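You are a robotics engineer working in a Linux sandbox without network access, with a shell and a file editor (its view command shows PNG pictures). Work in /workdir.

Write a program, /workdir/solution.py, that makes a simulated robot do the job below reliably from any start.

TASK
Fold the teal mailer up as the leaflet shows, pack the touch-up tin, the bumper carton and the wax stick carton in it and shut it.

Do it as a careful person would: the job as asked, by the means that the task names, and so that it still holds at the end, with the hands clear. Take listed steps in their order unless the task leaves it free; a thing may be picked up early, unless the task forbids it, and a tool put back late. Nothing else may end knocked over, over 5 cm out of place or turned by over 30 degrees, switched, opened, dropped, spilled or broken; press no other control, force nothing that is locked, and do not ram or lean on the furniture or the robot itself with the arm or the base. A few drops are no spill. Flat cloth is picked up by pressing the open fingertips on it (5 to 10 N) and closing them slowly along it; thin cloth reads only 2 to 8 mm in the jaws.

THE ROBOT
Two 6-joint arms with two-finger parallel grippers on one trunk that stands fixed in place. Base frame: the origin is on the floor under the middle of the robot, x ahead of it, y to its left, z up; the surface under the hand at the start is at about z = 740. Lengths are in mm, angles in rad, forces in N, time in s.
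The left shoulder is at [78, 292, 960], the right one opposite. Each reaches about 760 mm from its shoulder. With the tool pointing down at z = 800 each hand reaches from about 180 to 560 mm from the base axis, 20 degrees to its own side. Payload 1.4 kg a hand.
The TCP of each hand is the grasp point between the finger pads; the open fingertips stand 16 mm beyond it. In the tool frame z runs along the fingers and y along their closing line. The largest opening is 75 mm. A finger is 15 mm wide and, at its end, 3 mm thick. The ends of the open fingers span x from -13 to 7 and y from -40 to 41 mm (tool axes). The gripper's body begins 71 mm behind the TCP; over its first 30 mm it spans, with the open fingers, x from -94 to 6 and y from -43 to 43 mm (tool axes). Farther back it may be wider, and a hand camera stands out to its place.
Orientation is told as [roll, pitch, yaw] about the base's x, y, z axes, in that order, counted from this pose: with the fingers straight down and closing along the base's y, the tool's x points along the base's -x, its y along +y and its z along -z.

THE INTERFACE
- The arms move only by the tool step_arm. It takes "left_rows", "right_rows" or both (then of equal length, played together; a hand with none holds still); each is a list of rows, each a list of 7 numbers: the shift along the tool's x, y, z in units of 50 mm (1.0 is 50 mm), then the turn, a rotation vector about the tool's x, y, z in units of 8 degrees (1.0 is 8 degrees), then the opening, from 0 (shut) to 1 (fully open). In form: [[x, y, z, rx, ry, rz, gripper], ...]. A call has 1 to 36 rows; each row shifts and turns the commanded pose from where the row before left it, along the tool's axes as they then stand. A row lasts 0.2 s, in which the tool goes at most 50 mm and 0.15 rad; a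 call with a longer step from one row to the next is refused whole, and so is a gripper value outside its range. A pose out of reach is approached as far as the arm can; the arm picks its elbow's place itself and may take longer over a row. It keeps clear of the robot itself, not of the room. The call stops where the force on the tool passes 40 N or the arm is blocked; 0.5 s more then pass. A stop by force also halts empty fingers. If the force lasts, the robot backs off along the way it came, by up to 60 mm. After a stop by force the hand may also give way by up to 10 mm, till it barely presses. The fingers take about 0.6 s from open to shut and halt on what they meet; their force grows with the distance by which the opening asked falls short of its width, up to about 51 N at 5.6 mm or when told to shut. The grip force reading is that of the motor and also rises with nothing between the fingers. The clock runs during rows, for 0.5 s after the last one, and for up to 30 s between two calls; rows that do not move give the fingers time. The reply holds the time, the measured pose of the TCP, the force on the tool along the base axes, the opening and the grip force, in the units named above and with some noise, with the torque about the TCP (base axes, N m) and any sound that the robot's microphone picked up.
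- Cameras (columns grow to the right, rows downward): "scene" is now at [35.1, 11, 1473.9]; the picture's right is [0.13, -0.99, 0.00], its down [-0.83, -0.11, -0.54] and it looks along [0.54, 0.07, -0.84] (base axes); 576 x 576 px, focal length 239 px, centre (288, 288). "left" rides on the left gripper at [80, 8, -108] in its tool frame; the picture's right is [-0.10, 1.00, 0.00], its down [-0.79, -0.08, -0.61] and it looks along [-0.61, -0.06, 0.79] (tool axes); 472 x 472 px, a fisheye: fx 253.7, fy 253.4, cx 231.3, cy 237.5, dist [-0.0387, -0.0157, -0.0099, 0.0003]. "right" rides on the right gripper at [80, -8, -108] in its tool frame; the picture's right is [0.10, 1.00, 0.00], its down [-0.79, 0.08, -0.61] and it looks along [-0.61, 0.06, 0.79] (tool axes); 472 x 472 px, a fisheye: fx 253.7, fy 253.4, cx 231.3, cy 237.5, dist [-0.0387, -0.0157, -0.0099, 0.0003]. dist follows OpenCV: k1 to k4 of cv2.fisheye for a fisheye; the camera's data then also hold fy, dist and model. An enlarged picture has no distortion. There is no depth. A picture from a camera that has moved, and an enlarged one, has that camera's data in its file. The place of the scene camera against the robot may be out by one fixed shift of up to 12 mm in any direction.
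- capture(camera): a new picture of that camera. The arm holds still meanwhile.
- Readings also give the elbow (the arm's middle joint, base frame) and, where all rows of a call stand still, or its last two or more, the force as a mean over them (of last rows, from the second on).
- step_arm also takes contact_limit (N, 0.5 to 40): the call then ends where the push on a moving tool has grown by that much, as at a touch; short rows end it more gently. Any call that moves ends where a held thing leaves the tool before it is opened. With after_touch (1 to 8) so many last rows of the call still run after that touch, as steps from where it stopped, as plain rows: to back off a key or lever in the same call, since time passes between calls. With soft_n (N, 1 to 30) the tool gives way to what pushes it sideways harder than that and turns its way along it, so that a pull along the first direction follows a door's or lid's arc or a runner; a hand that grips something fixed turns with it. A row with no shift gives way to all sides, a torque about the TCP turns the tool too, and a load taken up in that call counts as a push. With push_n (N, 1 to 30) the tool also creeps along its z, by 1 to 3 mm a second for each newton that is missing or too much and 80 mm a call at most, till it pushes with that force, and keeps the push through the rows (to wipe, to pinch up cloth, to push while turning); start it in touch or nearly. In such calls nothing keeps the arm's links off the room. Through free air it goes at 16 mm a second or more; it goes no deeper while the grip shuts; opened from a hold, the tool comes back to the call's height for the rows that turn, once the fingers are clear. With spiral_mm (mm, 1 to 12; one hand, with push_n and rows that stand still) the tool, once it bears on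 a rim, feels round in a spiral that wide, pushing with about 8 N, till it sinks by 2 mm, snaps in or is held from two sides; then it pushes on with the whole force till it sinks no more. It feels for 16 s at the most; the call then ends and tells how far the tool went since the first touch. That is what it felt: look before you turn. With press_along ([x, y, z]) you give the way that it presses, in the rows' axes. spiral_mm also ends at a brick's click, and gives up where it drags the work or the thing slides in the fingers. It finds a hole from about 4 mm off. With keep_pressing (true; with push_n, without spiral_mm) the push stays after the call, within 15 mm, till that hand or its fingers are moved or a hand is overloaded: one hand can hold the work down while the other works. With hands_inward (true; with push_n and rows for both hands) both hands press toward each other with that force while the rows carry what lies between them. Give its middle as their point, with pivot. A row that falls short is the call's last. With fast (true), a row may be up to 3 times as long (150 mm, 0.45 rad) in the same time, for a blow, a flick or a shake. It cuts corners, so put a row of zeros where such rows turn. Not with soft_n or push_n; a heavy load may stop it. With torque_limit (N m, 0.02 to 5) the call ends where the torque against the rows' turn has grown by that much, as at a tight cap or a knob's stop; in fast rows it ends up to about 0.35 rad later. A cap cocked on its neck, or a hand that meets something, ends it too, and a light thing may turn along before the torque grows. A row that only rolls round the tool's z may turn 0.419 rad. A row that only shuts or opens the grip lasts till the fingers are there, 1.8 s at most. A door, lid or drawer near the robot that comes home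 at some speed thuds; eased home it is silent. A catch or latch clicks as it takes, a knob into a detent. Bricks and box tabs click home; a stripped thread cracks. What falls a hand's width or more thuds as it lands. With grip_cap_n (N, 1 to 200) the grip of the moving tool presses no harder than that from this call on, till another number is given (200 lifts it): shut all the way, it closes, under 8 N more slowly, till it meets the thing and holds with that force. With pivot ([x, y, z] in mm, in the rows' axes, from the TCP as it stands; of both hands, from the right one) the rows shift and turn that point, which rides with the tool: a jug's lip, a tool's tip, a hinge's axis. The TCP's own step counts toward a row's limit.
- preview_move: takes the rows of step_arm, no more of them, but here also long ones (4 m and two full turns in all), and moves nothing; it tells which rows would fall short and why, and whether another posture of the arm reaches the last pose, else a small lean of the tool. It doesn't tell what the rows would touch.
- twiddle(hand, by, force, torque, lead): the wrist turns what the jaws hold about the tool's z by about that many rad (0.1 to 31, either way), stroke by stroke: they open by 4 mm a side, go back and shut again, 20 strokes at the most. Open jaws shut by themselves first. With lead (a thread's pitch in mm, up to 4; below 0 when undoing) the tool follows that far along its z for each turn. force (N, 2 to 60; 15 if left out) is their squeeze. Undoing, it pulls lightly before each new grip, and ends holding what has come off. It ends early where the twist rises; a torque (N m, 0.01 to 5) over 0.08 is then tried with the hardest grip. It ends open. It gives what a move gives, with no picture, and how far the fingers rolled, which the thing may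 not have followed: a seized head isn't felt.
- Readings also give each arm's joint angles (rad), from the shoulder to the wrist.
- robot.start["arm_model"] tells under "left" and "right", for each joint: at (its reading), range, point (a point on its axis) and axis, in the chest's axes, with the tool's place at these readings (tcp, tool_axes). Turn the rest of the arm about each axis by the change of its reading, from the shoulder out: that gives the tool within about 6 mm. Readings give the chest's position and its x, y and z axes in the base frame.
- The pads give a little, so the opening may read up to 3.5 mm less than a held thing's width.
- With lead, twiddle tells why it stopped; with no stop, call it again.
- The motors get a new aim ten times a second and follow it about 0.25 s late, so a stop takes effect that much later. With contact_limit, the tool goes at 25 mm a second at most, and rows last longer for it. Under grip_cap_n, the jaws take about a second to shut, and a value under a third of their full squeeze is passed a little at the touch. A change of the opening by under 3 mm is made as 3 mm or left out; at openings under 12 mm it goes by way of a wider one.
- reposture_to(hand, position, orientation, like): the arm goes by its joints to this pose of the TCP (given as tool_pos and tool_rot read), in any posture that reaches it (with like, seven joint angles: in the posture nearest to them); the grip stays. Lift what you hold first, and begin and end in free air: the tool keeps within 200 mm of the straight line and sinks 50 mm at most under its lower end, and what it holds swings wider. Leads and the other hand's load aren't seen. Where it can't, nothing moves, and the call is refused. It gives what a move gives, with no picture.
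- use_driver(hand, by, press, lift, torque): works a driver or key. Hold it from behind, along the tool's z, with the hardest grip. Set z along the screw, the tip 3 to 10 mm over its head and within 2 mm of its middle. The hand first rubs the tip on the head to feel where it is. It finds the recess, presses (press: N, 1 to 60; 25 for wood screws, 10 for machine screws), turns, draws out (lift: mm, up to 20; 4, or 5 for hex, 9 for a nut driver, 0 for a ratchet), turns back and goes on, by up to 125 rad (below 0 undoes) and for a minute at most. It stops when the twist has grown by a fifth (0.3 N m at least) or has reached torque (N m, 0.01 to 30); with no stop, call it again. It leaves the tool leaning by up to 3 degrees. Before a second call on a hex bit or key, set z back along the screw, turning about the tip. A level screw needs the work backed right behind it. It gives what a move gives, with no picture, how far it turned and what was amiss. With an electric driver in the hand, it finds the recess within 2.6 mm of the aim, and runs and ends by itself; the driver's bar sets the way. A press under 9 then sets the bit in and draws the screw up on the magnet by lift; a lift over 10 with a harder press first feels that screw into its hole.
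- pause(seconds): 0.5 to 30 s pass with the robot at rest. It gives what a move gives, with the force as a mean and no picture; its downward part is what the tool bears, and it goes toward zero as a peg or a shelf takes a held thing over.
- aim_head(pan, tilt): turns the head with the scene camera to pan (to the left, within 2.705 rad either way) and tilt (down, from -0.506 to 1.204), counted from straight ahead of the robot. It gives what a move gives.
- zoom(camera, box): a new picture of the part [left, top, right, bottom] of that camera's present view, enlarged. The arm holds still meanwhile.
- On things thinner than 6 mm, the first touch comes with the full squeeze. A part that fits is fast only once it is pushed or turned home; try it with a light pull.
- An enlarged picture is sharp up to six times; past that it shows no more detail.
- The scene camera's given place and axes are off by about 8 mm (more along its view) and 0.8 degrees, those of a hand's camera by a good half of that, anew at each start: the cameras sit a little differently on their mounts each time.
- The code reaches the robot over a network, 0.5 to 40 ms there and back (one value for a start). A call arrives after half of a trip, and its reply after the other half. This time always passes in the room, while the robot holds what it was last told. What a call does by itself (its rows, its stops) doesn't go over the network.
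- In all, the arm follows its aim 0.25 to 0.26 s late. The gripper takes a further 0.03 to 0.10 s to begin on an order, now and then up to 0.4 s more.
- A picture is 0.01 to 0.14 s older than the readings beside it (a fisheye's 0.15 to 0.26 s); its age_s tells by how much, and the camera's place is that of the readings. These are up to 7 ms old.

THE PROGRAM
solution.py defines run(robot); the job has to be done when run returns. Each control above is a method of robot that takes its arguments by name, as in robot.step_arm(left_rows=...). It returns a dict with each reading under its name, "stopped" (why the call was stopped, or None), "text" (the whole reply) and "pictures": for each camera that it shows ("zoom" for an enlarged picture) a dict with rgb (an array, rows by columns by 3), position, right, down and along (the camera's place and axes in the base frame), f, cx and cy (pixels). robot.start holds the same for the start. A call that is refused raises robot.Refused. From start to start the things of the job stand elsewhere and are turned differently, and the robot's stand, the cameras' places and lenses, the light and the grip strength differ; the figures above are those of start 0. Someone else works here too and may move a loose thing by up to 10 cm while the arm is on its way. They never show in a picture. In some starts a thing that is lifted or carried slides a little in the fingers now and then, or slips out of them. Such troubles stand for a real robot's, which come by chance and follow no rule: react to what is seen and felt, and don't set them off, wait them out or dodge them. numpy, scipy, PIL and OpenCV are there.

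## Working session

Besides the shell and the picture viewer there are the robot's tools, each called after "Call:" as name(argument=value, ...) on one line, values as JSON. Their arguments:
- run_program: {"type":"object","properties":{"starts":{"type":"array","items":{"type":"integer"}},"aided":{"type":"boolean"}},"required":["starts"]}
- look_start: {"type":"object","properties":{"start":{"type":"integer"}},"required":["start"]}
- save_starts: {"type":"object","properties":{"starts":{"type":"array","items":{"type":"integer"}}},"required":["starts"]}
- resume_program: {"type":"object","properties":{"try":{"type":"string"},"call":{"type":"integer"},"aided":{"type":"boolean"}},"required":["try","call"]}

Start 0 reads:
clock: 0.0
left_tool_pos: [283.2, 180.2, 1000.0]
left_tool_rot: [0.007, -0.003, -0.009]
left_wrist_force: [-0.1, 0.8, -0.3]
left_torque: [0.01, -0.01, -0.04]
left_finger_gap: 75.0
left_gripper_force: 0.0
left_joint angles: [0.428, 0.08, 0.0, 1.662, 1.4, 1.58, 0.419]
left_elbow: [98.0, 283.1, 1223.1]
right_tool_pos: [317.6, -101.2, 950.9]
right_tool_rot: [-0.002, -0.007, 0.016]
right_wrist_force: [-0.1, -0.6, 0.2]
right_torque: [0.01, 0.0, 0.06]
right_finger_gap: 75.0
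right_gripper_force: 0.1
right_joint angles: [0.586, 0.344, 0.0, 1.536, 1.257, 1.574, 0.569]
right_elbow: [150.9, -240.0, 1208.9]
chest position: [0.1, 0.0, 960.1]
chest axes: [[1.0, 0.0, 0.0], [0.0, 1.0, 0.0], [0.0, 0.0, 1.0]]
head pan, tilt: [0.134, 1.0]
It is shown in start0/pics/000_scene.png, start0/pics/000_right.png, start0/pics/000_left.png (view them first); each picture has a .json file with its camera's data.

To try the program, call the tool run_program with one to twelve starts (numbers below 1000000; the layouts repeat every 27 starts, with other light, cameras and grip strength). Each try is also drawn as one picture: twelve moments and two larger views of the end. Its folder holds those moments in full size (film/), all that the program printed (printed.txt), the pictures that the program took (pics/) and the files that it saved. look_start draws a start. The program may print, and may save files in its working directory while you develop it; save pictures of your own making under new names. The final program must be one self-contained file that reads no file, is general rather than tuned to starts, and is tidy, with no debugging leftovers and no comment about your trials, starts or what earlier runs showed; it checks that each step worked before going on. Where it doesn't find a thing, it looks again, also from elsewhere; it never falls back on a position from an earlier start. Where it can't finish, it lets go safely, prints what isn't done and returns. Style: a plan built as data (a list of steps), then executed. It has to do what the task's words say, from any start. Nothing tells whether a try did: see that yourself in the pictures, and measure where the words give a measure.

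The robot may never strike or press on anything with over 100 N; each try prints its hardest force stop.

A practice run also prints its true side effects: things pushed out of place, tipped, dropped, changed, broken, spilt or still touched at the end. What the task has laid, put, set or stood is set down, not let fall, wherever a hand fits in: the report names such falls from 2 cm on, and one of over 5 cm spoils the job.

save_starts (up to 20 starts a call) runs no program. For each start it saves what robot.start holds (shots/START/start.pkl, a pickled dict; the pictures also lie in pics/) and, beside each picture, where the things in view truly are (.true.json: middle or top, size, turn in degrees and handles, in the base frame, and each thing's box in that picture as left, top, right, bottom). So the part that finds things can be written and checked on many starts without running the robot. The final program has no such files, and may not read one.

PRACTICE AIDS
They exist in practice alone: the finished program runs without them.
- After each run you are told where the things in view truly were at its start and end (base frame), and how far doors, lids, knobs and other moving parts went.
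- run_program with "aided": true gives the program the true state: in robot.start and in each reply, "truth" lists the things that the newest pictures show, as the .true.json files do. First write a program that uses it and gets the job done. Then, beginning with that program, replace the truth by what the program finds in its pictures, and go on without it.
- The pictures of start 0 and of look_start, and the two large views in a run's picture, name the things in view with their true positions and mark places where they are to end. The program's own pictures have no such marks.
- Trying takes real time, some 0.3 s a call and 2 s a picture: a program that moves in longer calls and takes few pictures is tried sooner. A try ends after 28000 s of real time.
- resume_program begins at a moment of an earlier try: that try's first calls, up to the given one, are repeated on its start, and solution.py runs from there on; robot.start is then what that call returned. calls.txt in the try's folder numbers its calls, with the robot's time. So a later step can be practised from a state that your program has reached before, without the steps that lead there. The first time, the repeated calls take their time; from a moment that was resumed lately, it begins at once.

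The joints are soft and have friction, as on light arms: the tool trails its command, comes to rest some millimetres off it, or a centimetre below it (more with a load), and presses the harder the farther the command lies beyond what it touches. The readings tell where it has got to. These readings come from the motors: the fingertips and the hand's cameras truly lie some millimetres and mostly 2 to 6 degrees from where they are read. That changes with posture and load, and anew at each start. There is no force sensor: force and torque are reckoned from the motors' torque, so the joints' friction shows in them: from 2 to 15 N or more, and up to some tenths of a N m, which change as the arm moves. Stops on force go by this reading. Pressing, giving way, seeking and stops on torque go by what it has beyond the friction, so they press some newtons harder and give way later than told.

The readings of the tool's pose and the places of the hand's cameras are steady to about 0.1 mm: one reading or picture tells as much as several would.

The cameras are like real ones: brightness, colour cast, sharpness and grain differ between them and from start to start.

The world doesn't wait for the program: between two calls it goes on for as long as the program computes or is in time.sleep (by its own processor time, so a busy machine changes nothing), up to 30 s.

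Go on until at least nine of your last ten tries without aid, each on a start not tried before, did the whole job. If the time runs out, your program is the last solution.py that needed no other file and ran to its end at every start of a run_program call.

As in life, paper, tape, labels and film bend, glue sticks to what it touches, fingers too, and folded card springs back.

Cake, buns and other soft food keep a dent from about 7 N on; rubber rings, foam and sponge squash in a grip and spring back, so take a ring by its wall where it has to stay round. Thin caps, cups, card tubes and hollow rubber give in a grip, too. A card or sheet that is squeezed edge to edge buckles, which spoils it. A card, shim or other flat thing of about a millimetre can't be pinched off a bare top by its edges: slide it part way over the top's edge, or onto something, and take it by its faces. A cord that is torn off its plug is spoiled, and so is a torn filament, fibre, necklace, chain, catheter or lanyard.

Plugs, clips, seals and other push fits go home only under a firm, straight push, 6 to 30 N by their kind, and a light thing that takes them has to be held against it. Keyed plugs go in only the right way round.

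```bash
cd /workdir; ls -laR . | head -50; nproc; free -g; python3 -c "import sys; print(sys.version)"; pip list 2>/dev/null | head -50
```

```text
.:
total 16
drwxr-xr-x  4 agent agent 4096 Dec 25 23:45 .
drwxr-xr-x 22 root  root  4096 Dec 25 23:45 ..
drwxr-xr-x  2 agent agent 4096 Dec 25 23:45 pics
drwxr-xr-x  3 agent agent 4096 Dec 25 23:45 start0

./pics:
total 8
drwxr-xr-x 2 agent agent 4096 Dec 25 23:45 .
drwxr-xr-x 4 agent agent 4096 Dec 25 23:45 ..

./start0:
total 12
drwxr-xr-x 3 agent agent 4096 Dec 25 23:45 .
drwxr-xr-x 4 agent agent 4096 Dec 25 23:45 ..
drwxr-xr-x 2 agent agent 4096 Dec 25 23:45 pics

./start0/pics:
total 1120
drwxr-xr-x 2 agent agent   4096 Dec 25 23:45 .
drwxr-xr-x 3 agent agent   4096 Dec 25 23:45 ..
-rw-r--r-- 1 agent agent    274 Jan  1  1970 000_left.json
-rw-r--r-- 1 agent agent 347338 Jan  1  1970 000_left.png
-rw-r--r-- 1 agent agent    276 Jan  1  1970 000_right.json
-rw-r--r-- 1 agent agent 335336 Jan  1  1970 000_right.png
-rw-r--r-- 1 agent agent    194 Jan  1  1970 000_scene.json
-rw-r--r-- 1 agent agent 441104 Jan  1  1970 000_scene.png
2
               total        used        free      shared  buff/cache   available
Mem:               3           0           3           0           0           3
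Swap:              0           0           0
3.13.15 (main, Aug  5 2026, 12:25:43) [GCC 15.3.0]
```

View /workdir/start0/pics/000_scene.png

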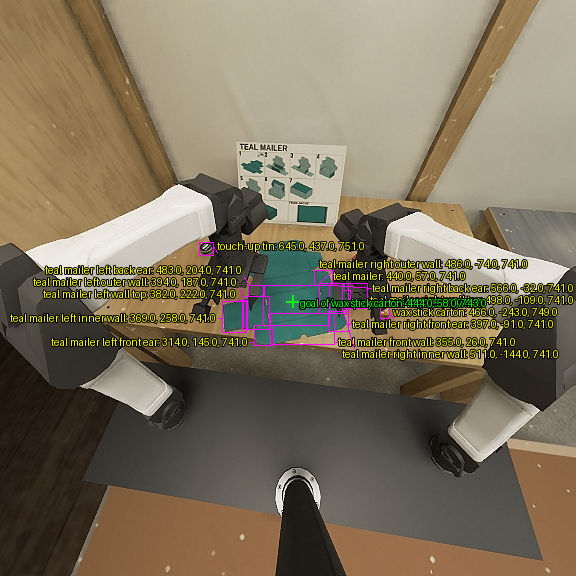

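View /workdir/start0/pics/000_right.png

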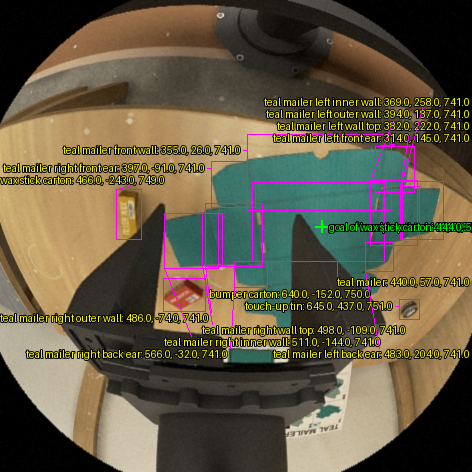

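View /workdir/start0/pics/000_left.png

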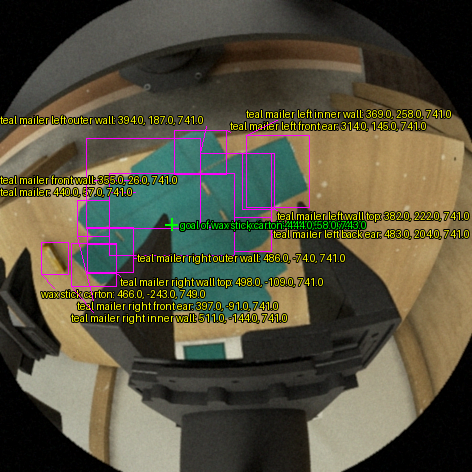

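Call:
save_starts(starts=[0,1,2,3,4,5,6,7,8,9,10,11,12,13,14,15,16,17,18,19])

```text
shots/0: start.pkl, pics/000_scene.true.json, pics/000_right.true.json, pics/000_left.true.json
shots/1: start.pkl, pics/000_scene.true.json, pics/000_right.true.json, pics/000_left.true.json
shots/2: start.pkl, pics/000_scene.true.json, pics/000_right.true.json, pics/000_left.true.json
shots/3: start.pkl, pics/000_scene.true.json, pics/000_right.true.json, pics/000_left.true.json
shots/4: start.pkl, pics/000_scene.true.json, pics/000_right.true.json, pics/000_left.true.json
shots/5: start.pkl, pics/000_scene.true.json, pics/000_right.true.json, pics/000_left.true.json
shots/6: start.pkl, pics/000_scene.true.json, pics/000_right.true.json, pics/000_left.true.json
shots/7: start.pkl, pics/000_scene.true.json, pics/000_right.true.json, pics/000_left.true.json
shots/8: start.pkl, pics/000_scene.true.json, pics/000_right.true.json, pics/000_left.true.json
shots/9: start.pkl, pics/000_scene.true.json, pics/000_right.true.json, pics/000_left.true.json
shots/10: start.pkl, pics/000_scene.true.json, pics/000_right.true.json, pics/000_left.true.json
shots/11: start.pkl, pics/000_scene.true.json, pics/000_right.true.json, pics/000_left.true.json
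shots/12: start.pkl, pics/000_scene.true.json, pics/000_right.true.json, pics/000_left.true.json
shots/13: start.pkl, pics/000_scene.true.json, pics/000_right.true.json, pics/000_left.true.json
shots/14: start.pkl, pics/000_scene.true.json, pics/000_right.true.json, pics/000_left.true.json
shots/15: start.pkl, pics/000_scene.true.json, pics/000_right.true.json, pics/000_left.true.json
shots/16: start.pkl, pics/000_scene.true.json, pics/000_right.true.json, pics/000_left.true.json
shots/17: start.pkl, pics/000_scene.true.json, pics/000_right.true.json, pics/000_left.true.json
shots/18: start.pkl, pics/000_scene.true.json, pics/000_right.true.json, pics/000_left.true.json
shots/19: start.pkl, pics/000_scene.true.json, pics/000_right.true.json, pics/000_left.true.json
```

```bash
cd /workdir; cat start0/pics/*.json; ls shots/0 shots/0/* ; cat shots/0/pics/*scene*.true.json 2>/dev/null | head -c 6000
```

```text
{"position": [202.6, 187.3, 1107.5], "right": [0.1039, 0.9945, 0.0092], "down": [0.784, -0.0876, 0.6146], "along": [0.6121, -0.0567, -0.7887], "f": 253.7, "cx": 231.3, "cy": 237.5, "fy": 253.4, "dist": [-0.0387, -0.0157, -0.0099, 0.0003], "model": "fisheye", "age_s": 0.167}{"position": [237.2, -110.1, 1058.2], "right": [-0.1153, 0.9933, -0.0002], "down": [0.7811, 0.0908, 0.6177], "along": [0.6136, 0.0711, -0.7864], "f": 253.7, "cx": 231.3, "cy": 237.5, "fy": 253.4, "dist": [-0.0387, -0.0157, -0.0099, 0.0003], "model": "fisheye", "age_s": 0.221}{"position": [35.1, 11.0, 1473.9], "right": [0.1348, -0.9909, 0.0], "down": [-0.8334, -0.1134, -0.5408], "along": [0.5359, 0.0729, -0.8411], "f": 239.0, "cx": 288.0, "cy": 288.0, "age_s": 0.044}shots/0/start.pkl

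shots/0:
pics
start.pkl

shots/0/pics:
000_left.json
000_left.png
000_left.true.json
000_right.json
000_right.png
000_right.true.json
000_scene.json
000_scene.png
000_scene.true.json
{"time_s": 0.0, "things": [{"name": "teal mailer", "centre": [440.0, 57.0, 741.0], "size": [206.0, 113.0, 3.0], "yaw": -71.0, "tilt": 0, "foot_top_z": [740.0, 743.0], "box": [263, 285, 329, 325]}, {"name": "touch-up tin", "centre": [645.0, 437.0, 751.0], "size": [54.0, 54.0, 22.0], "yaw": 155.0, "tilt": 0, "foot_top_z": [740.0, 762.0], "box": [199, 242, 213, 255]}, {"name": "teal mailer inside", "top": [444.0, 58.0, 743.0], "size": [162.0, 86.0], "yaw": -71.0}, {"name": "bumper carton", "centre": [640.0, -152.0, 750.0], "size": [70.0, 45.0, 20.0], "yaw": 142.0, "tilt": 0, "foot_top_z": [740.0, 760.0]}, {"name": "wax stick carton", "centre": [466.0, -243.0, 749.0], "size": [80.0, 28.0, 19.0], "yaw": 179.0, "tilt": 0, "foot_top_z": [740.0, 759.0], "box": [380, 307, 389, 318]}, {"name": "teal mailer right front ear", "centre": [397.0, -91.0, 741.0], "handles": [[407.0, -108.0, 741.0]], "moves": "turns", "axis": [-0.94, -0.33, 0.0], "pivot": [387.0, -68.0, 741.0], "now": -0.0, "shut_open": [90.0, 0.0], "box": [328, 311, 348, 331]}, {"name": "teal mailer front wall", "centre": [355.0, 26.0, 741.0], "moves": "turns", "axis": [-0.33, 0.94, 0.0], "pivot": [387.0, 38.0, 741.0], "now": 0.0, "shut_open": [90.0, 0.0], "box": [270, 313, 334, 344]}, {"name": "teal mailer left front ear", "centre": [314.0, 145.0, 741.0], "handles": [[311.0, 164.0, 741.0]], "moves": "turns", "axis": [0.94, 0.33, 0.0], "pivot": [320.0, 120.0, 741.0], "now": -0.0, "shut_open": [90.0, 0.0], "box": [254, 325, 273, 345]}, {"name": "teal mailer right outer wall", "centre": [486.0, -74.0, 741.0], "moves": "turns", "axis": [-0.94,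 -0.33, 0.0], "pivot": [474.0, -41.0, 741.0], "now": -0.0, "shut_open": [90.0, 0.0], "box": [319, 283, 348, 313]}, {"name": "teal mailer right wall top", "centre": [498.0, -109.0, 741.0], "moves": "turns", "axis": [-0.94, -0.33, 0.0], "pivot": [497.0, -106.0, 741.0], "now": 0.0, "shut_open": [90.0, 0.0], "box": [342, 290, 350, 308]}, {"name": "teal mailer left wall top", "centre": [382.0, 222.0, 741.0], "moves": "turns", "axis": [0.94, 0.33, 0.0], "pivot": [383.0, 219.0, 741.0], "now": 0.0, "shut_open": [90.0, 0.0], "box": [242, 300, 247, 329]}, {"name": "teal mailer left outer wall", "centre": [394.0, 187.0, 741.0], "moves": "turns", "axis": [0.94, 0.33, 0.0], "pivot": [406.0, 154.0, 741.0], "now": -0.0, "shut_open": [90.0, 0.0], "box": [243, 296, 269, 329]}, {"name": "teal mailer left inner wall", "centre": [369.0, 258.0, 741.0], "handles": [[361.0, 282.0, 741.0]], "moves": "turns", "axis": [0.94, 0.33, 0.0], "pivot": [381.0, 226.0, 741.0], "now": 0.0, "shut_open": [90.0, 0.0], "box": [222, 301, 246, 332]}, {"name": "teal mailer right inner wall", "centre": [511.0, -144.0, 741.0], "handles": [[520.0, -169.0, 741.0]], "moves": "turns", "axis": [-0.94, -0.33, 0.0], "pivot": [500.0, -112.0, 741.0], "now": 0.0, "shut_open": [90.0, 0.0], "box": [342, 283, 367, 308]}, {"name": "teal mailer left back ear", "centre": [483.0, 204.0, 741.0], "handles": [[473.0, 221.0, 741.0]], "moves": "turns", "axis": [0.94, 0.33, 0.0], "pivot": [494.0, 181.0, 741.0], "now": 0.0, "shut_open": [90.0, 0.0], "box": [248, 285, 264, 296]}, {"name": "teal mailer right back ear", "centre": [566.0, -32.0, 741.0], "handles": [[569.0, -51.0, 741.0]], "moves": "turns", "axis": [-0.94, -0.33, 0.0], "pivot": [560.0, -7.0, 741.0], "now": 0.0, "shut_open": [90.0, 0.0], "box": [314, 270, 332, 285]}]}
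```

```bash
cd /workdir; python3 -c "
import json,pickle
for s in range(20):
    th={}
    for c in ['scene','left','right']:
        for t in json.load(open(f'shots/{s}/pics/000_{c}.true.json'))['things']:
            th[t['name']]=t
    print(s, *[f\"{n[:8]}:{[int(v) for v in th[n]['centre'][:2]]},{[int(v) for v in th[n]['size']]},{int(th[n]['yaw'])}\" for n in th if 'size' in th[n] and 'centre' in th[n]], [n for n in th if not n.startswith('teal') and n not in ('touch-up tin','bumper carton','wax stick carton')])
st=pickle.load(open('shots/0/start.pkl','rb'))
for k,v in st.items():
    if k not in('pictures',): print(k,v)
"
```

```text
0 teal mai:[440, 57],[206, 113, 3],-71 touch-up:[645, 437],[54, 54, 22],155 bumper c:[640, -152],[70, 45, 20],142 wax stic:[466, -243],[80, 28, 19],179 []
1 teal mai:[461, 11],[206, 113, 3],-57 touch-up:[534, 298],[54, 54, 22],-71 bumper c:[467, -381],[70, 45, 20],167 wax stic:[714, -113],[80, 28, 19],85 []
2 teal mai:[318, 161],[206, 113, 3],-90 touch-up:[542, 418],[54, 54, 22],157 bumper c:[520, -54],[70, 45, 20],-152 wax stic:[496, -177],[80, 28, 19],99 []
3 teal mai:[355, 83],[206, 113, 3],-73 touch-up:[559, 389],[54, 54, 22],30 bumper c:[418, -270],[70, 45, 20],-79 wax stic:[569, -295],[80, 28, 19],-69 []
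4 teal mai:[356, 84],[206, 113, 3],-74 touch-up:[608, 343],[54, 54, 22],3 bumper c:[431, -290],[70, 45, 20],-28 wax stic:[545, -87],[80, 28, 19],-155 []
5 teal mai:[317, 143],[206, 113, 3],-59 touch-up:[342, 491],[54, 54, 22],169 bumper c:[548, 14],[70, 45, 20],15 wax stic:[410, -204],[80, 28, 19],-118 []
6 teal mai:[474, -93],[206, 113, 3],34 touch-up:[476, 261],[54, 54, 22],165 bumper c:[509, -363],[70, 45, 20],-17 wax stic:[647, -328],[80, 28, 19],-174 []
7 teal mai:[358, 160],[206, 113, 3],-87 touch-up:[506, 486],[54, 54, 22],120 bumper c:[511, -163],[70, 45, 20],-87 wax stic:[586, -21],[80, 28, 19],-147 []
8 teal mai:[523, 59],[206, 113, 3],59 touch-up:[547, 517],[54, 54, 22],-33 bumper c:[380, -231],[70, 45, 20],-100 wax stic:[605, -267],[80, 28, 19],40 []
9 teal mai:[257, 43],[206, 113, 3],-77 touch-up:[395, 390],[54, 54, 22],66 bumper c:[407, -277],[70, 45, 20],-168 wax stic:[563, -113],[80, 28, 19],-24 []
10 teal mai:[319, 81],[206, 113, 3],-74 touch-up:[418, 450],[54, 54, 22],75 bumper c:[340, -258],[70, 45, 20],-55 wax stic:[598, -184],[80, 28, 19],-23 []
11 teal mai:[264, 10],[206, 113, 3],-65 touch-up:[365, 314],[54, 54, 22],30 bumper c:[282, -309],[70, 45, 20],-162 wax stic:[519, -268],[80, 28, 19],126 []
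12 teal mai:[433, 77],[206, 113, 3],-55 touch-up:[694, 330],[54, 54, 22],-61 bumper c:[468, -335],[70, 45, 20],161 wax stic:[651, -54],[80, 28, 19],-43 []
13 teal mai:[371, 111],[206, 113, 3],-67 touch-up:[508, 403],[54, 54, 22],65 bumper c:[557, -189],[70, 45, 20],-136 wax stic:[659, -190],[80, 28, 19],-174 []
14 teal mai:[449, -102],[206, 113, 3],-111 touch-up:[422, 200],[54, 54, 22],8 bumper c:[680, -373],[70, 45, 20],-11 wax stic:[492, -407],[80, 28, 19],117 []
15 teal mai:[389, -37],[206, 113, 3],-123 touch-up:[487, 276],[54, 54, 22],172 bumper c:[357, -299],[70, 45, 20],-69 wax stic:[556, -313],[80, 28, 19],72 []
16 teal mai:[328, -144],[206, 113, 3],-65 touch-up:[466, 159],[54, 54, 22],-12 bumper c:[490, -431],[70, 45, 20],-93 wax stic:[641, -254],[80, 28, 19],66 []
17 teal mai:[399, -69],[206, 113, 3],-78 touch-up:[659, 185],[54, 54, 22],-17 bumper c:[330, -364],[70, 45, 20],-5 wax stic:[627, -228],[80, 28, 19],156 []
18 teal mai:[329, -120],[206, 113, 3],-120 touch-up:[567, 55],[54, 54, 22],-89 bumper c:[267, -418],[70, 45, 20],179 wax stic:[528, -467],[80, 28, 19],-91 []
19 teal mai:[380, -76],[206, 113, 3],-77 touch-up:[512, 192],[54, 54, 22],-6 bumper c:[563, -361],[70, 45, 20],154 wax stic:[676, -259],[80, 28, 19],6 []
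stopped None
text clock: 0.0
left_tool_pos: [283.2, 180.2, 1000.0]
left_tool_rot: [0.007, -0.003, -0.009]
left_wrist_force: [-0.1, 0.8, -0.3]
left_torque: [0.01, -0.01, -0.04]
left_finger_gap: 75.0
left_gripper_force: 0.0
left_joint angles: [0.428, 0.08, 0.0, 1.662, 1.4, 1.58, 0.419]
left_elbow: [98.0, 283.1, 1223.1]
right_tool_pos: [317.6, -101.2, 950.9]
right_tool_rot: [-0.002, -0.007, 0.016]
right_wrist_force: [-0.1, -0.6, 0.2]
right_torque: [0.01, 0.0, 0.06]
right_finger_gap: 75.0
right_gripper_force: 0.1
right_joint angles: [0.586, 0.344, 0.0, 1.536, 1.257, 1.574, 0.569]
right_elbow: [150.9, -240.0, 1208.9]
chest position: [0.1, 0.0, 960.1]
chest axes: [[1.0, 0.0, 0.0], [0.0, 1.0, 0.0], [0.0, 0.0, 1.0]]
head pan, tilt: [0.134, 1.0]
clock 0.0
left_tool_pos [283.2, 180.2, 1000.0]
left_tool_rot [0.007, -0.003, -0.009]
left_wrist_force [-0.1, 0.8, -0.3]
left_torque [0.01, -0.01, -0.04]
left_finger_gap 75.0
left_gripper_force 0.0
left_joint angles [0.428, 0.08, 0.0, 1.662, 1.4, 1.58, 0.419]
left_elbow [98.0, 283.1, 1223.1]
right_tool_pos [317.6, -101.2, 950.9]
right_tool_rot [-0.002, -0.007, 0.016]
right_wrist_force [-0.1, -0.6, 0.2]
right_torque [0.01, 0.0, 0.06]
right_finger_gap 75.0
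right_gripper_force 0.1
right_joint angles [0.586, 0.344, 0.0, 1.536, 1.257, 1.574, 0.569]
right_elbow [150.9, -240.0, 1208.9]
chest position [0.1, 0.0, 960.1]
chest axes [[1.0, 0.0, 0.0], [0.0, 1.0, 0.0], [0.0, 0.0, 1.0]]
head pan, tilt [0.134, 1.0]
arm_model {'left': {'at': [0.42761, 0.08063, 0.0, 1.66068, 1.39993, 1.57917, 0.41975], 'range': [[-2.58309, 3.01942], [-1.53589, 2.05949], [0.0, 0.0], [0.03491, 3.05433], [-1.53589, 1.53589], [0.03491, 3.10669], [-2.05949, 2.05949]], 'point': [[60.0, 300.0, -40.9], [78.2, 291.7, 0.0], [78.2, 291.7, 0.0], [97.6, 282.9, 263.1], [326.5, 178.5, 280.7], [362.5, 162.1, 206.7], [326.7, 178.8, 171.4]], 'axis': [[0.0, 0.0, -1.0], [0.4147, 0.91, 0.0], [0.0, 0.0, 0.0], [0.4147, 0.91, 0.0], [0.4147, 0.91, 0.0], [0.91, -0.4147, 0.0003], [-0.0038, -0.0074, 1.0]], 'slides': [False, False, False, False, False, False, False], 'tcp': [283.2, 180.1, 40.2], 'tool_axes': [[-1.0, 0.0079, -0.0037], [0.0079, 0.9999, 0.0075], [0.0038, 0.0074, -1.0]]}, 'right': {'at': [0.58608, 0.34366, 0.0, 1.53589, 1.25699, 1.57516, 0.56968], 'range': [[-2.58309, 3.01942], [-1.53589, 2.05949], [0.0, 0.0], [0.03491, 3.05433], [-1.53589, 1.53589], [0.03491, 3.10669], [-2.05949, 2.05949]], 'point': [[60.0, -300.0, -40.9], [76.6, -288.9, 0.0], [76.6, -288.9, 0.0], [150.8, -239.7, 248.6], [360.4, -100.5, 231.3], [393.6, -78.5, 157.5], [360.9, -100.4, 122.0]], 'axis': [[0.0, 0.0, 1.0], [-0.5532, 0.8331, 0.0], [0.0, 0.0, 0.0], [-0.5532, 0.8331, 0.0], [-0.5532, 0.8331, 0.0], [-0.8331, -0.5532, -0.0049], [0.0065, -0.0009, -1.0]], 'slides': [False, False, False, False, False, False, False], 'tcp': [317.8, -101.2, -9.3], 'tool_axes': [[-0.9998, -0.0166, -0.0065], [-0.0166, 0.9999, -0.001], [0.0065, -0.0009, -1.0]]}}
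```

```bash
cd /workdir; cat > solution.py <<'E'
from PIL import Image
def run(robot):
    r=robot.zoom(camera="scene", box=[230,135,355,230])
    Image.fromarray(r["pictures"]["zoom"]["rgb"]).save("leaf.png")
    r=robot.zoom(camera="scene", box=[235,140,295,200])
    r=robot.zoom(camera="scene", box=[290,140,350,200])
    r=robot.zoom(camera="scene", box=[235,170,295,230])
    r=robot.zoom(camera="scene", box=[290,170,350,230])
    print(r["text"])
    print({k:v for k,v in r["pictures"]["zoom"].items() if k!="rgb"})
    print(r.get("truth"))
E
```

```text
(no output)
```

Call:
run_program(starts=[0], aided=true)

```text
start 0: the program ran to its end; ended at 0 s after 5 calls; force stops 0; side effects: none; picture: runs/002_start0/film.png
truly, at the start (base frame, mm): teal mailer middle [440.0, 57.0, 741.0], turned -71.0 degrees; touch-up tin middle [645.0, 437.0, 751.0], turned 155.0 degrees; teal mailer inside top [444.0, 58.0, 743.0], turned -71.0 degrees; bumper carton middle [640.0, -152.0, 750.0], turned 142.0 degrees; wax stick carton middle [466.0, -243.0, 749.0], turned 179.0 degrees; teal mailer right front ear middle [397.0, -91.0, 741.0], turned to -0.0 degrees (shut 90.0, open 0.0); teal mailer front wall middle [355.0, 26.0, 741.0], turned to 0.0 degrees (shut 90.0, open 0.0); teal mailer left front ear middle [314.0, 145.0, 741.0], turned to -0.0 degrees (shut 90.0, open 0.0); teal mailer right outer wall middle [486.0, -74.0, 741.0], turned to -0.0 degrees (shut 90.0, open 0.0); teal mailer right wall top middle [498.0, -109.0, 741.0], turned to 0.0 degrees (shut 90.0, open 0.0); teal mailer left wall top middle [382.0, 222.0, 741.0], turned to 0.0 degrees (shut 90.0, open 0.0); teal mailer left outer wall middle [394.0, 187.0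, 741.0], turned to -0.0 degrees (shut 90.0, open 0.0); teal mailer left inner wall middle [369.0, 258.0, 741.0], turned to 0.0 degrees (shut 90.0, open 0.0); teal mailer right inner wall middle [511.0, -144.0, 741.0], turned to 0.0 degrees (shut 90.0, open 0.0); teal mailer left back ear middle [483.0, 204.0, 741.0], turned to 0.0 degrees (shut 90.0, open 0.0); teal mailer right back ear middle [566.0, -32.0, 741.0], turned to 0.0 degrees (shut 90.0, open 0.0)
truly, at the end (base frame, mm): teal mailer middle [440.0, 57.0, 741.0], turned -71.0 degrees; touch-up tin middle [645.0, 437.0, 751.0], turned 155.0 degrees; teal mailer inside top [444.0, 58.0, 743.0], turned -71.0 degrees; bumper carton middle [640.0, -152.0, 750.0], turned 142.0 degrees; wax stick carton middle [466.0, -243.0, 749.0], turned 179.0 degrees; teal mailer right front ear middle [397.0, -91.0, 741.0], turned to -0.0 degrees (shut 90.0, open 0.0); teal mailer front wall middle [355.0, 26.0, 741.0], turned to 0.0 degrees (shut 90.0, open 0.0); teal mailer left front ear middle [314.0, 145.0, 741.0], turned to -0.0 degrees (shut 90.0, open 0.0); teal mailer right outer wall middle [486.0, -74.0, 741.0], turned to -0.0 degrees (shut 90.0, open 0.0); teal mailer right wall top middle [498.0, -109.0, 741.0], turned to 0.0 degrees (shut 90.0, open 0.0); teal mailer left wall top middle [382.0, 222.0, 741.0], turned to 0.0 degrees (shut 90.0, open 0.0); teal mailer left outer wall middle [394.0, 187.0, 741.0], turned to -0.0 degrees (shut 90.0, open 0.0); teal mailer left inner wall middle [369.0, 258.0, 741.0], turned to 0.0 degrees (shut 90.0, open 0.0); teal mailer right inner wall middle [511.0, -144.0, 741.0], turned to 0.0 degrees (shut 90.0, open 0.0); teal mailer left back ear middle [483.0, 204.0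, 741.0], turned to 0.0 degrees (shut 90.0, open 0.0); teal mailer right back ear middle [566.0, -32.0, 741.0], turned to 0.0 degrees (shut 90.0, open 0.0)
truly, parts that move: teal mailer right front ear turns from 90 (shut) to 0 (open) degrees: -0 at the start, -0 to -0 on the way, -0 at the end; teal mailer front wall turns from 90 (shut) to 0 (open) degrees: 0 at the start, 0 to 0 on the way, 0 at the end; teal mailer left front ear turns from 90 (shut) to 0 (open) degrees: -0 at the start, -0 to -0 on the way, -0 at the end; teal mailer right outer wall turns from 90 (shut) to 0 (open) degrees: -0 at the start, -0 to -0 on the way, -0 at the end; teal mailer right wall top turns from 90 (shut) to 0 (open) degrees: 0 at the start, 0 to 0 on the way, 0 at the end; teal mailer left wall top turns from 90 (shut) to 0 (open) degrees: 0 at the start, 0 to 0 on the way, 0 at the end; teal mailer left outer wall turns from 90 (shut) to 0 (open) degrees: -0 at the start, -0 to -0 on the way, -0 at the end; teal mailer left inner wall turns from 90 (shut) to 0 (open) degrees: 0 at the start, 0 to 0 on the way, 0 at the end
 142.0, 'tilt': 0, 'foot_top_z': [740.0, 760.0]}, {'name': 'wax stick carton', 'centre': [466.0, -243.0, 749.0], 'size': [80.0, 28.0, 19.0], 'yaw': 179.0, 'tilt': 0, 'foot_top_z': [740.0, 759.0]}, {'name': 'teal mailer right front ear', 'centre': [397.0, -91.0, 741.0], 'handles': [[407.0, -108.0, 741.0]], 'moves': 'turns', 'axis': [-0.94, -0.33, 0.0], 'pivot': [387.0, -68.0, 741.0], 'now': -0.0, 'shut_open': [90.0, 0.0]}, {'name': 'teal mailer front wall', 'centre': [355.0, 26.0, 741.0], 'moves': 'turns', 'axis': [-0.33, 0.94, 0.0], 'pivot': [387.0, 38.0, 741.0], 'now': 0.0, 'shut_open': [90.0, 0.0]}, {'name': 'teal mailer left front ear', 'centre': [314.0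, 145.0, 741.0], 'handles': [[311.0, 164.0, 741.0]], 'moves': 'turns', 'axis': [0.94, 0.33, 0.0], 'pivot': [320.0, 120.0, 741.0], 'now': -0.0, 'shut_open': [90.0, 0.0]}, {'name': 'teal mailer right outer wall', 'centre': [486.0, -74.0, 741.0], 'moves': 'turns', 'axis': [-0.94, -0.33, 0.0], 'pivot': [474.0, -41.0, 741.0], 'now': -0.0, 'shut_open': [90.0, 0.0]}, {'name': 'teal mailer right wall top', 'centre': [498.0, -109.0, 741.0], 'moves': 'turns', 'axis': [-0.94, -0.33, 0.0], 'pivot': [497.0, -106.0, 741.0], 'now': 0.0, 'shut_open': [90.0, 0.0]}, {'name': 'teal mailer left wall top', 'centre': [382.0, 222.0, 741.0], 'moves': 'turns', 'axis': [0.94, 0.33, 0.0], 'pivot': [383.0, 219.0, 741.0], 'now': 0.0, 'shut_open': [90.0, 0.0]}, {'name': 'teal mailer left outer wall', 'centre': [394.0, 187.0, 741.0], 'moves': 'turns', 'axis': [0.94, 0.33, 0.0], 'pivot': [406.0, 154.0, 741.0], 'now': -0.0, 'shut_open': [90.0, 0.0]}, {'name': 'teal mailer left inner wall', 'centre': [369.0, 258.0, 741.0], 'handles': [[361.0, 282.0, 741.0]], 'moves': 'turns', 'axis': [0.94, 0.33, 0.0], 'pivot': [381.0, 226.0, 741.0], 'now': 0.0, 'shut_open': [90.0, 0.0]}, {'name': 'teal mailer right inner wall', 'centre': [511.0, -144.0, 741.0], 'handles': [[520.0, -169.0, 741.0]], 'moves': 'turns', 'axis': [-0.94, -0.33, 0.0], 'pivot': [500.0, -112.0, 741.0], 'now': 0.0, 'shut_open': [90.0, 0.0]}, {'name': 'teal mailer left back ear', 'centre': [483.0, 204.0, 741.0], 'handles': [[473.0, 221.0, 741.0]], 'moves': 'turns', 'axis': [0.94, 0.33, 0.0], 'pivot': [494.0, 181.0, 741.0], 'now': 0.0, 'shut_open': [90.0, 0.0]}, {'name': 'teal mailer right back ear', 'centre': [566.0, -32.0, 741.0], 'handles': [[569.0, -51.0, 741.0]], 'moves': 'turns', 'axis': [-0.94, -0.33, 0.0], 'pivot': [560.0, -7.0, 741.0], 'now':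 0.0, 'shut_open': [90.0, 0.0]}]
```

```bash
cd /workdir; ls -R runs/002_start0 | head -40; cat runs/002_start0/calls.txt; head -c 1800 runs/002_start0/printed.txt
```

```text
runs/002_start0:
calls.txt
film
film.png
leaf.png
pics
printed.txt
solution.py

runs/002_start0/film:
00_0s.png
01_0s.png
02_0s.png
03_0s.png
04_0s.png
05_0s.png
06_0s.png
07_0s.png
08_0s.png
09_0s.png
10_0s.png
11_0s.png

runs/002_start0/pics:
000_left.json
000_left.png
000_right.json
000_right.png
000_scene.json
000_scene.png
001_zoom.json
001_zoom.png
002_zoom.json
002_zoom.png
003_zoom.json
003_zoom.png
004_zoom.json
004_zoom.png
005_zoom.json
005_zoom.png
1 0.0 s zoom
2 0.2 s zoom
3 0.2 s zoom
4 0.3 s zoom
5 0.3 s zoom
9.60 times; it has an f, cx and cy of its own
{'position': array([  35.1,   11. , 1473.9]), 'right': array([ 0.1348, -0.9909,  0.    ]), 'down': array([-0.8334, -0.1134, -0.5408]), 'along': array([ 0.5359,  0.0729, -0.8411]), 'f': 2294.0, 'cx': -19.2, 'cy': 1132.8, 'age_s': 0.035}
[{'name': 'teal mailer', 'centre': [440.0, 57.0, 741.0], 'size': [206.0, 113.0, 3.0], 'yaw': -71.0, 'tilt': 0, 'foot_top_z': [740.0, 743.0]}, {'name': 'touch-up tin', 'centre': [645.0, 437.0, 751.0], 'size': [54.0, 54.0, 22.0], 'yaw': 155.0, 'tilt': 0, 'foot_top_z': [740.0, 762.0]}, {'name': 'teal mailer inside', 'top': [444.0, 58.0, 743.0], 'size': [162.0, 86.0], 'yaw': -71.0}, {'name': 'bumper carton', 'centre': [640.0, -152.0, 750.0], 'size': [70.0, 45.0, 20.0], 'yaw': 142.0, 'tilt': 0, 'foot_top_z': [740.0, 760.0]}, {'name': 'wax stick carton', 'centre': [466.0, -243.0, 749.0], 'size': [80.0, 28.0, 19.0], 'yaw': 179.0, 'tilt': 0, 'foot_top_z': [740.0, 759.0]}, {'name': 'teal mailer right front ear', 'centre': [397.0, -91.0, 741.0], 'handles': [[407.0, -108.0, 741.0]], 'moves': 'turns', 'axis': [-0.94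, -0.33, 0.0], 'pivot': [387.0, -68.0, 741.0], 'now': -0.0, 'shut_open': [90.0, 0.0]}, {'name': 'teal mailer front wall', 'centre': [355.0, 26.0, 741.0], 'moves': 'turns', 'axis': [-0.33, 0.94, 0.0], 'pivot': [387.0, 38.0, 741.0], 'now': 0.0, 'shut_open': [90.0, 0.0]}, {'name': 'teal mailer left front ear', 'centre': [314.0, 145.0, 741.0], 'handles': [[311.0, 164.0, 741.0]], 'moves': 'turns', 'axis': [0.94, 0.33, 0.0], 'pivot': [320.0, 120.0, 741.0], 'now': -0.0, 'shut_open': [90.0, 0.0]}, {'name': 'teal mailer right outer wall', 'centre': [486.0, -74.0, 741.0], 'moves': 'turns', 'axis': [-0.94, -0.33, 0.0], 'pivot': [474.0, -41.0, 741.0], 'now': -0.0, 'shut_open': [90.0, 0.0]}, {'name': 'teal 
```

View /workdir/runs/002_start0/leaf.png

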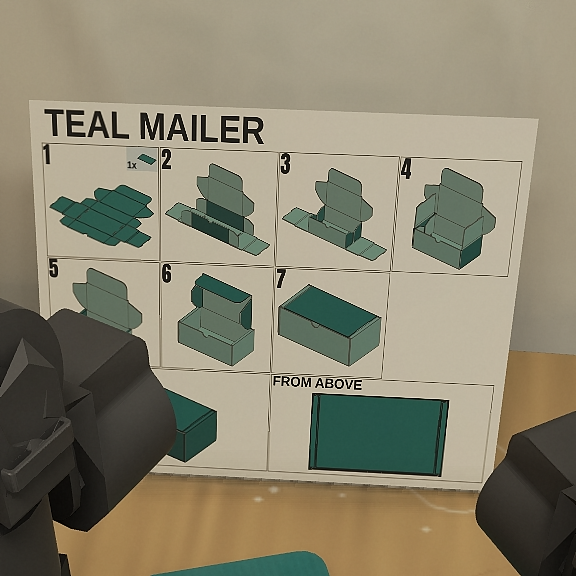

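```bash
cd /workdir; cat > solution.py <<'E'
from PIL import Image
import numpy as np, pickle
def run(robot):
    r=robot.step_arm(left_rows=[[0.3,0.9,0,0,0,0,1]]*5, right_rows=[[0.3,-0.9,0,0,0,0,1]]*5)
    print(r["text"])
    r=robot.step_arm(left_rows=[[0,0,0,0,0,0,1]]*3, right_rows=[[0,0,0,0,0,0,1]]*3)
    print(r["text"])
    r=robot.step_arm(left_rows=[[0,0,0,0,0,0,1]]*3, right_rows=[[0,0,0,0,0,0,1]]*3)
    print(r["text"])
    print(list(r["pictures"]))
    r=robot.capture(camera="scene")
    pickle.dump(r.get("truth"),open("truth.pkl","wb"))
    r=robot.zoom(camera="scene", box=[230,135,355,230])
    r=robot.zoom(camera="scene", box=[235,145,295,205])
    r=robot.zoom(camera="scene", box=[290,145,350,205])
    r=robot.zoom(camera="scene", box=[235,170,295,230])
    r=robot.zoom(camera="scene", box=[215,215,375,375])
    r=robot.zoom(camera="scene", box=[215,265,305,355])
    r=robot.zoom(camera="scene", box=[285,265,375,355])
    r=robot.zoom(camera="scene", box=[245,225,335,315])
E
```

```text
(no output)
```

Call:
run_program(starts=[0], aided=true)

```text
start 0: the program ran to its end; ended at 4 s after 12 calls; force stops 0; side effects: none; picture: runs/003_start0/film.png
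truly, at the start (base frame, mm): teal mailer middle [440.0, 57.0, 741.0], turned -71.0 degrees; touch-up tin middle [645.0, 437.0, 751.0], turned 155.0 degrees; teal mailer inside top [444.0, 58.0, 743.0], turned -71.0 degrees; bumper carton middle [640.0, -152.0, 750.0], turned 142.0 degrees; wax stick carton middle [466.0, -243.0, 749.0], turned 179.0 degrees; teal mailer right front ear middle [397.0, -91.0, 741.0], turned to -0.0 degrees (shut 90.0, open 0.0); teal mailer front wall middle [355.0, 26.0, 741.0], turned to 0.0 degrees (shut 90.0, open 0.0); teal mailer left front ear middle [314.0, 145.0, 741.0], turned to -0.0 degrees (shut 90.0, open 0.0); teal mailer right outer wall middle [486.0, -74.0, 741.0], turned to -0.0 degrees (shut 90.0, open 0.0); teal mailer right wall top middle [498.0, -109.0, 741.0], turned to 0.0 degrees (shut 90.0, open 0.0); teal mailer left wall top middle [382.0, 222.0, 741.0], turned to 0.0 degrees (shut 90.0, open 0.0); teal mailer left outer wall middle [394.0, 187.0, 741.0], turned to -0.0 degrees (shut 90.0, open 0.0); teal mailer left inner wall middle [369.0, 258.0, 741.0], turned to 0.0 degrees (shut 90.0, open 0.0); teal mailer right inner wall middle [511.0, -144.0, 741.0], turned to 0.0 degrees (shut 90.0, open 0.0); teal mailer left back ear middle [483.0, 204.0, 741.0], turned to 0.0 degrees (shut 90.0, open 0.0); teal mailer right back ear middle [566.0, -32.0, 741.0], turned to 0.0 degrees (shut 90.0, open 0.0)
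truly, at the end (base frame, mm): teal mailer middle [440.0, 57.0, 741.0], turned -71.0 degrees; touch-up tin middle [645.0, 437.0, 751.0], turned 155.0 degrees; teal mailer inside top [444.0, 58.0, 743.0], turned -71.0 degrees; bumper carton middle [640.0, -152.0, 750.0], turned 142.0 degrees; wax stick carton middle [466.0, -243.0, 749.0], turned 179.0 degrees; teal mailer left inner wall middle [369.0, 258.0, 741.0], turned to 0.0 degrees (shut 90.0, open 0.0); teal mailer right front ear middle [397.0, -91.0, 741.0], turned to -0.0 degrees (shut 90.0, open 0.0); teal mailer left wall top middle [382.0, 222.0, 741.0], turned to 0.0 degrees (shut 90.0, open 0.0); teal mailer left front ear middle [314.0, 145.0, 741.0], turned to -0.0 degrees (shut 90.0, open 0.0); teal mailer right inner wall middle [511.0, -144.0, 741.0], turned to 0.0 degrees (shut 90.0, open 0.0); teal mailer left outer wall middle [394.0, 187.0, 741.0], turned to -0.0 degrees (shut 90.0, open 0.0); teal mailer right wall top middle [498.0, -109.0, 741.0], turned to 0.0 degrees (shut 90.0, open 0.0); teal mailer right outer wall middle [486.0, -74.0, 741.0], turned to -0.0 degrees (shut 90.0, open 0.0); teal mailer front wall middle [355.0, 26.0, 741.0], turned to 0.0 degrees (shut 90.0, open 0.0); teal mailer left back ear middle [483.0, 204.0, 741.0], turned to 0.0 degrees (shut 90.0, open 0.0)
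truly, parts that move: teal mailer right front ear turns from 90 (shut) to 0 (open) degrees: -0 at the start, -0 to -0 on the way, -0 at the end; teal mailer front wall turns from 90 (shut) to 0 (open) degrees: 0 at the start, 0 to 0 on the way, 0 at the end; teal mailer left front ear turns from 90 (shut) to 0 (open) degrees: -0 at the start, -0 to -0 on the way, -0 at the end; teal mailer right outer wall turns from 90 (shut) to 0 (open) degrees: -0 at the start, -0 to -0 on the way, -0 at the end; teal mailer right wall top turns from 90 (shut) to 0 (open) degrees: 0 at the start, 0 to 0 on the way, 0 at the end; teal mailer left wall top turns from 90 (shut) to 0 (open) degrees: 0 at the start, 0 to 0 on the way, 0 at the end; teal mailer left outer wall turns from 90 (shut) to 0 (open) degrees: -0 at the start, -0 to -0 on the way, -0 at the end; teal mailer left inner wall turns from 90 (shut) to 0 (open) degrees: 0 at the start, 0 to 0 on the way, 0 at the end
0, 1.911, 1.403, 1.59, -0.442]
left_elbow: [32.8, 286.2, 1219.1]
right_tool_pos: [247.0, -324.2, 951.7]
right_tool_rot: [-0.017, 0.002, -0.033]
right_wrist_force: [3.0, -0.3, 0.8]
right_torque: [0.0, 0.04, -0.07]
right_finger_gap: 75.0
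right_gripper_force: 0.2
right_joint angles: [-0.098, -0.145, 0.0, 2.073, 1.213, 1.588, -0.065]
right_elbow: [41.9, -297.9, 1220.9]
left joints allow a turn about the tool's z of: [1.571, -2.793]
right joints allow a turn about the tool's z of: [2.269, -2.094]
chest position: [0.0, 0.0, 960.1]
chest axes: [[1.0, 0.0, 0.0], [0.0, 1.0, 0.0], [0.0, 0.0, 1.0]]
head pan, tilt: [0.134, 1.0]
clock: 2.7
left_tool_pos: [213.2, 408.9, 1002.1]
left_tool_rot: [0.023, -0.01, 0.002]
left_wrist_force: [1.3, -0.8, 0.8]
left_mean force: [1.28, 0.23, 0.62]
left_torque: [0.08, -0.06, 0.04]
left_finger_gap: 75.0
left_gripper_force: 0.0
left_joint angles: [-0.492, -0.192, 0.0, 1.911, 1.403, 1.587, -0.492]
left_elbow: [32.8, 286.2, 1219.1]
right_tool_pos: [246.5, -326.3, 951.0]
right_tool_rot: [-0.014, 0.003, 0.005]
right_wrist_force: [4.2, 0.6, 1.1]
right_mean force: [3.81, 0.33, 1.82]
right_torque: [-0.12, 0.08, -0.09]
right_finger_gap: 75.0
right_gripper_force: 0.0
right_joint angles: [-0.103, -0.145, 0.0, 2.075, 1.213, 1.585, -0.108]
right_elbow: [41.9, -297.9, 1220.9]
left joints allow a turn about the tool's z of: [1.571, -2.793]
right joints allow a turn about the tool's z of: [2.269, -2.094]
chest position: [0.1, 0.0, 960.1]
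chest axes: [[1.0, 0.0, 0.0], [0.0, 1.0, 0.0], [0.0, 0.0, 1.0]]
head pan, tilt: [0.134, 1.0]
clock: 3.8
left_tool_pos: [213.2, 408.9, 1002.1]
left_tool_rot: [0.023, -0.01, 0.002]
left_wrist_force: [0.7, -0.3, 1.3]
left_mean force: [1.49, -0.07, 0.72]
left_torque: [0.12, 0.01, 0.06]
left_finger_gap: 75.0
left_gripper_force: 0.0
left_joint angles: [-0.492, -0.194, 0.0, 1.911, 1.403, 1.587, -0.492]
left_elbow: [32.8, 286.2, 1219.1]
right_tool_pos: [246.4, -326.3, 950.9]
right_tool_rot: [-0.014, 0.003, 0.005]
right_wrist_force: [3.8, -0.4, 2.1]
right_mean force: [3.77, 0.12, 1.79]
right_torque: [-0.07, 0.08, -0.07]
right_finger_gap: 75.0
right_gripper_force: 0.0
right_joint angles: [-0.103, -0.145, 0.0, 2.075, 1.213, 1.585, -0.108]
right_elbow: [41.9, -297.9, 1220.9]
left joints allow a turn about the tool's z of: [1.571, -2.793]
right joints allow a turn about the tool's z of: [2.269, -2.094]
chest position: [0.1, 0.0, 960.1]
chest axes: [[1.0, 0.0, 0.0], [0.0, 1.0, 0.0], [0.0, 0.0, 1.0]]
head pan, tilt: [0.134, 1.0]
[]
```

```bash
cd /workdir; ls runs/003_start0/pics; cat > mont.py <<'E'
import sys
from PIL import Image
def mont(files,out,cols=2,size=None):
    ims=[Image.open(f).convert("RGB") if isinstance(f,str) else f for f in files]
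    if size: ims=[i.resize((size,int(size*i.height/i.width)),Image.LANCZOS) for i in ims]
    w=max(i.width for i in ims);h=max(i.height for i in ims)
    rows=(len(ims)+cols-1)//cols
    M=Image.new("RGB",(w*cols,h*rows))
    for k,i in enumerate(ims): M.paste(i,((k%cols)*w,(k//cols)*h))
    M.save(out)
if __name__=="__main__":
    mont(sys.argv[4:],sys.argv[1],int(sys.argv[2]),int(sys.argv[3]) or None)
E
cd runs/003_start0/pics; f=($(ls *zoom.png)); python3 /workdir/mont.py /tmp/a.png 2 0 ${f[@]:0:4};  python3 /workdir/mont.py /tmp/b.png 2 0 ${f[@]:4:4}
```

```text
000_left.json
000_left.png
000_right.json
000_right.png
000_scene.json
000_scene.png
004_scene.json
004_scene.png
005_zoom.json
005_zoom.png
006_zoom.json
006_zoom.png
007_zoom.json
007_zoom.png
008_zoom.json
008_zoom.png
009_zoom.json
009_zoom.png
010_zoom.json
010_zoom.png
011_zoom.json
011_zoom.png
012_zoom.json
012_zoom.png
```

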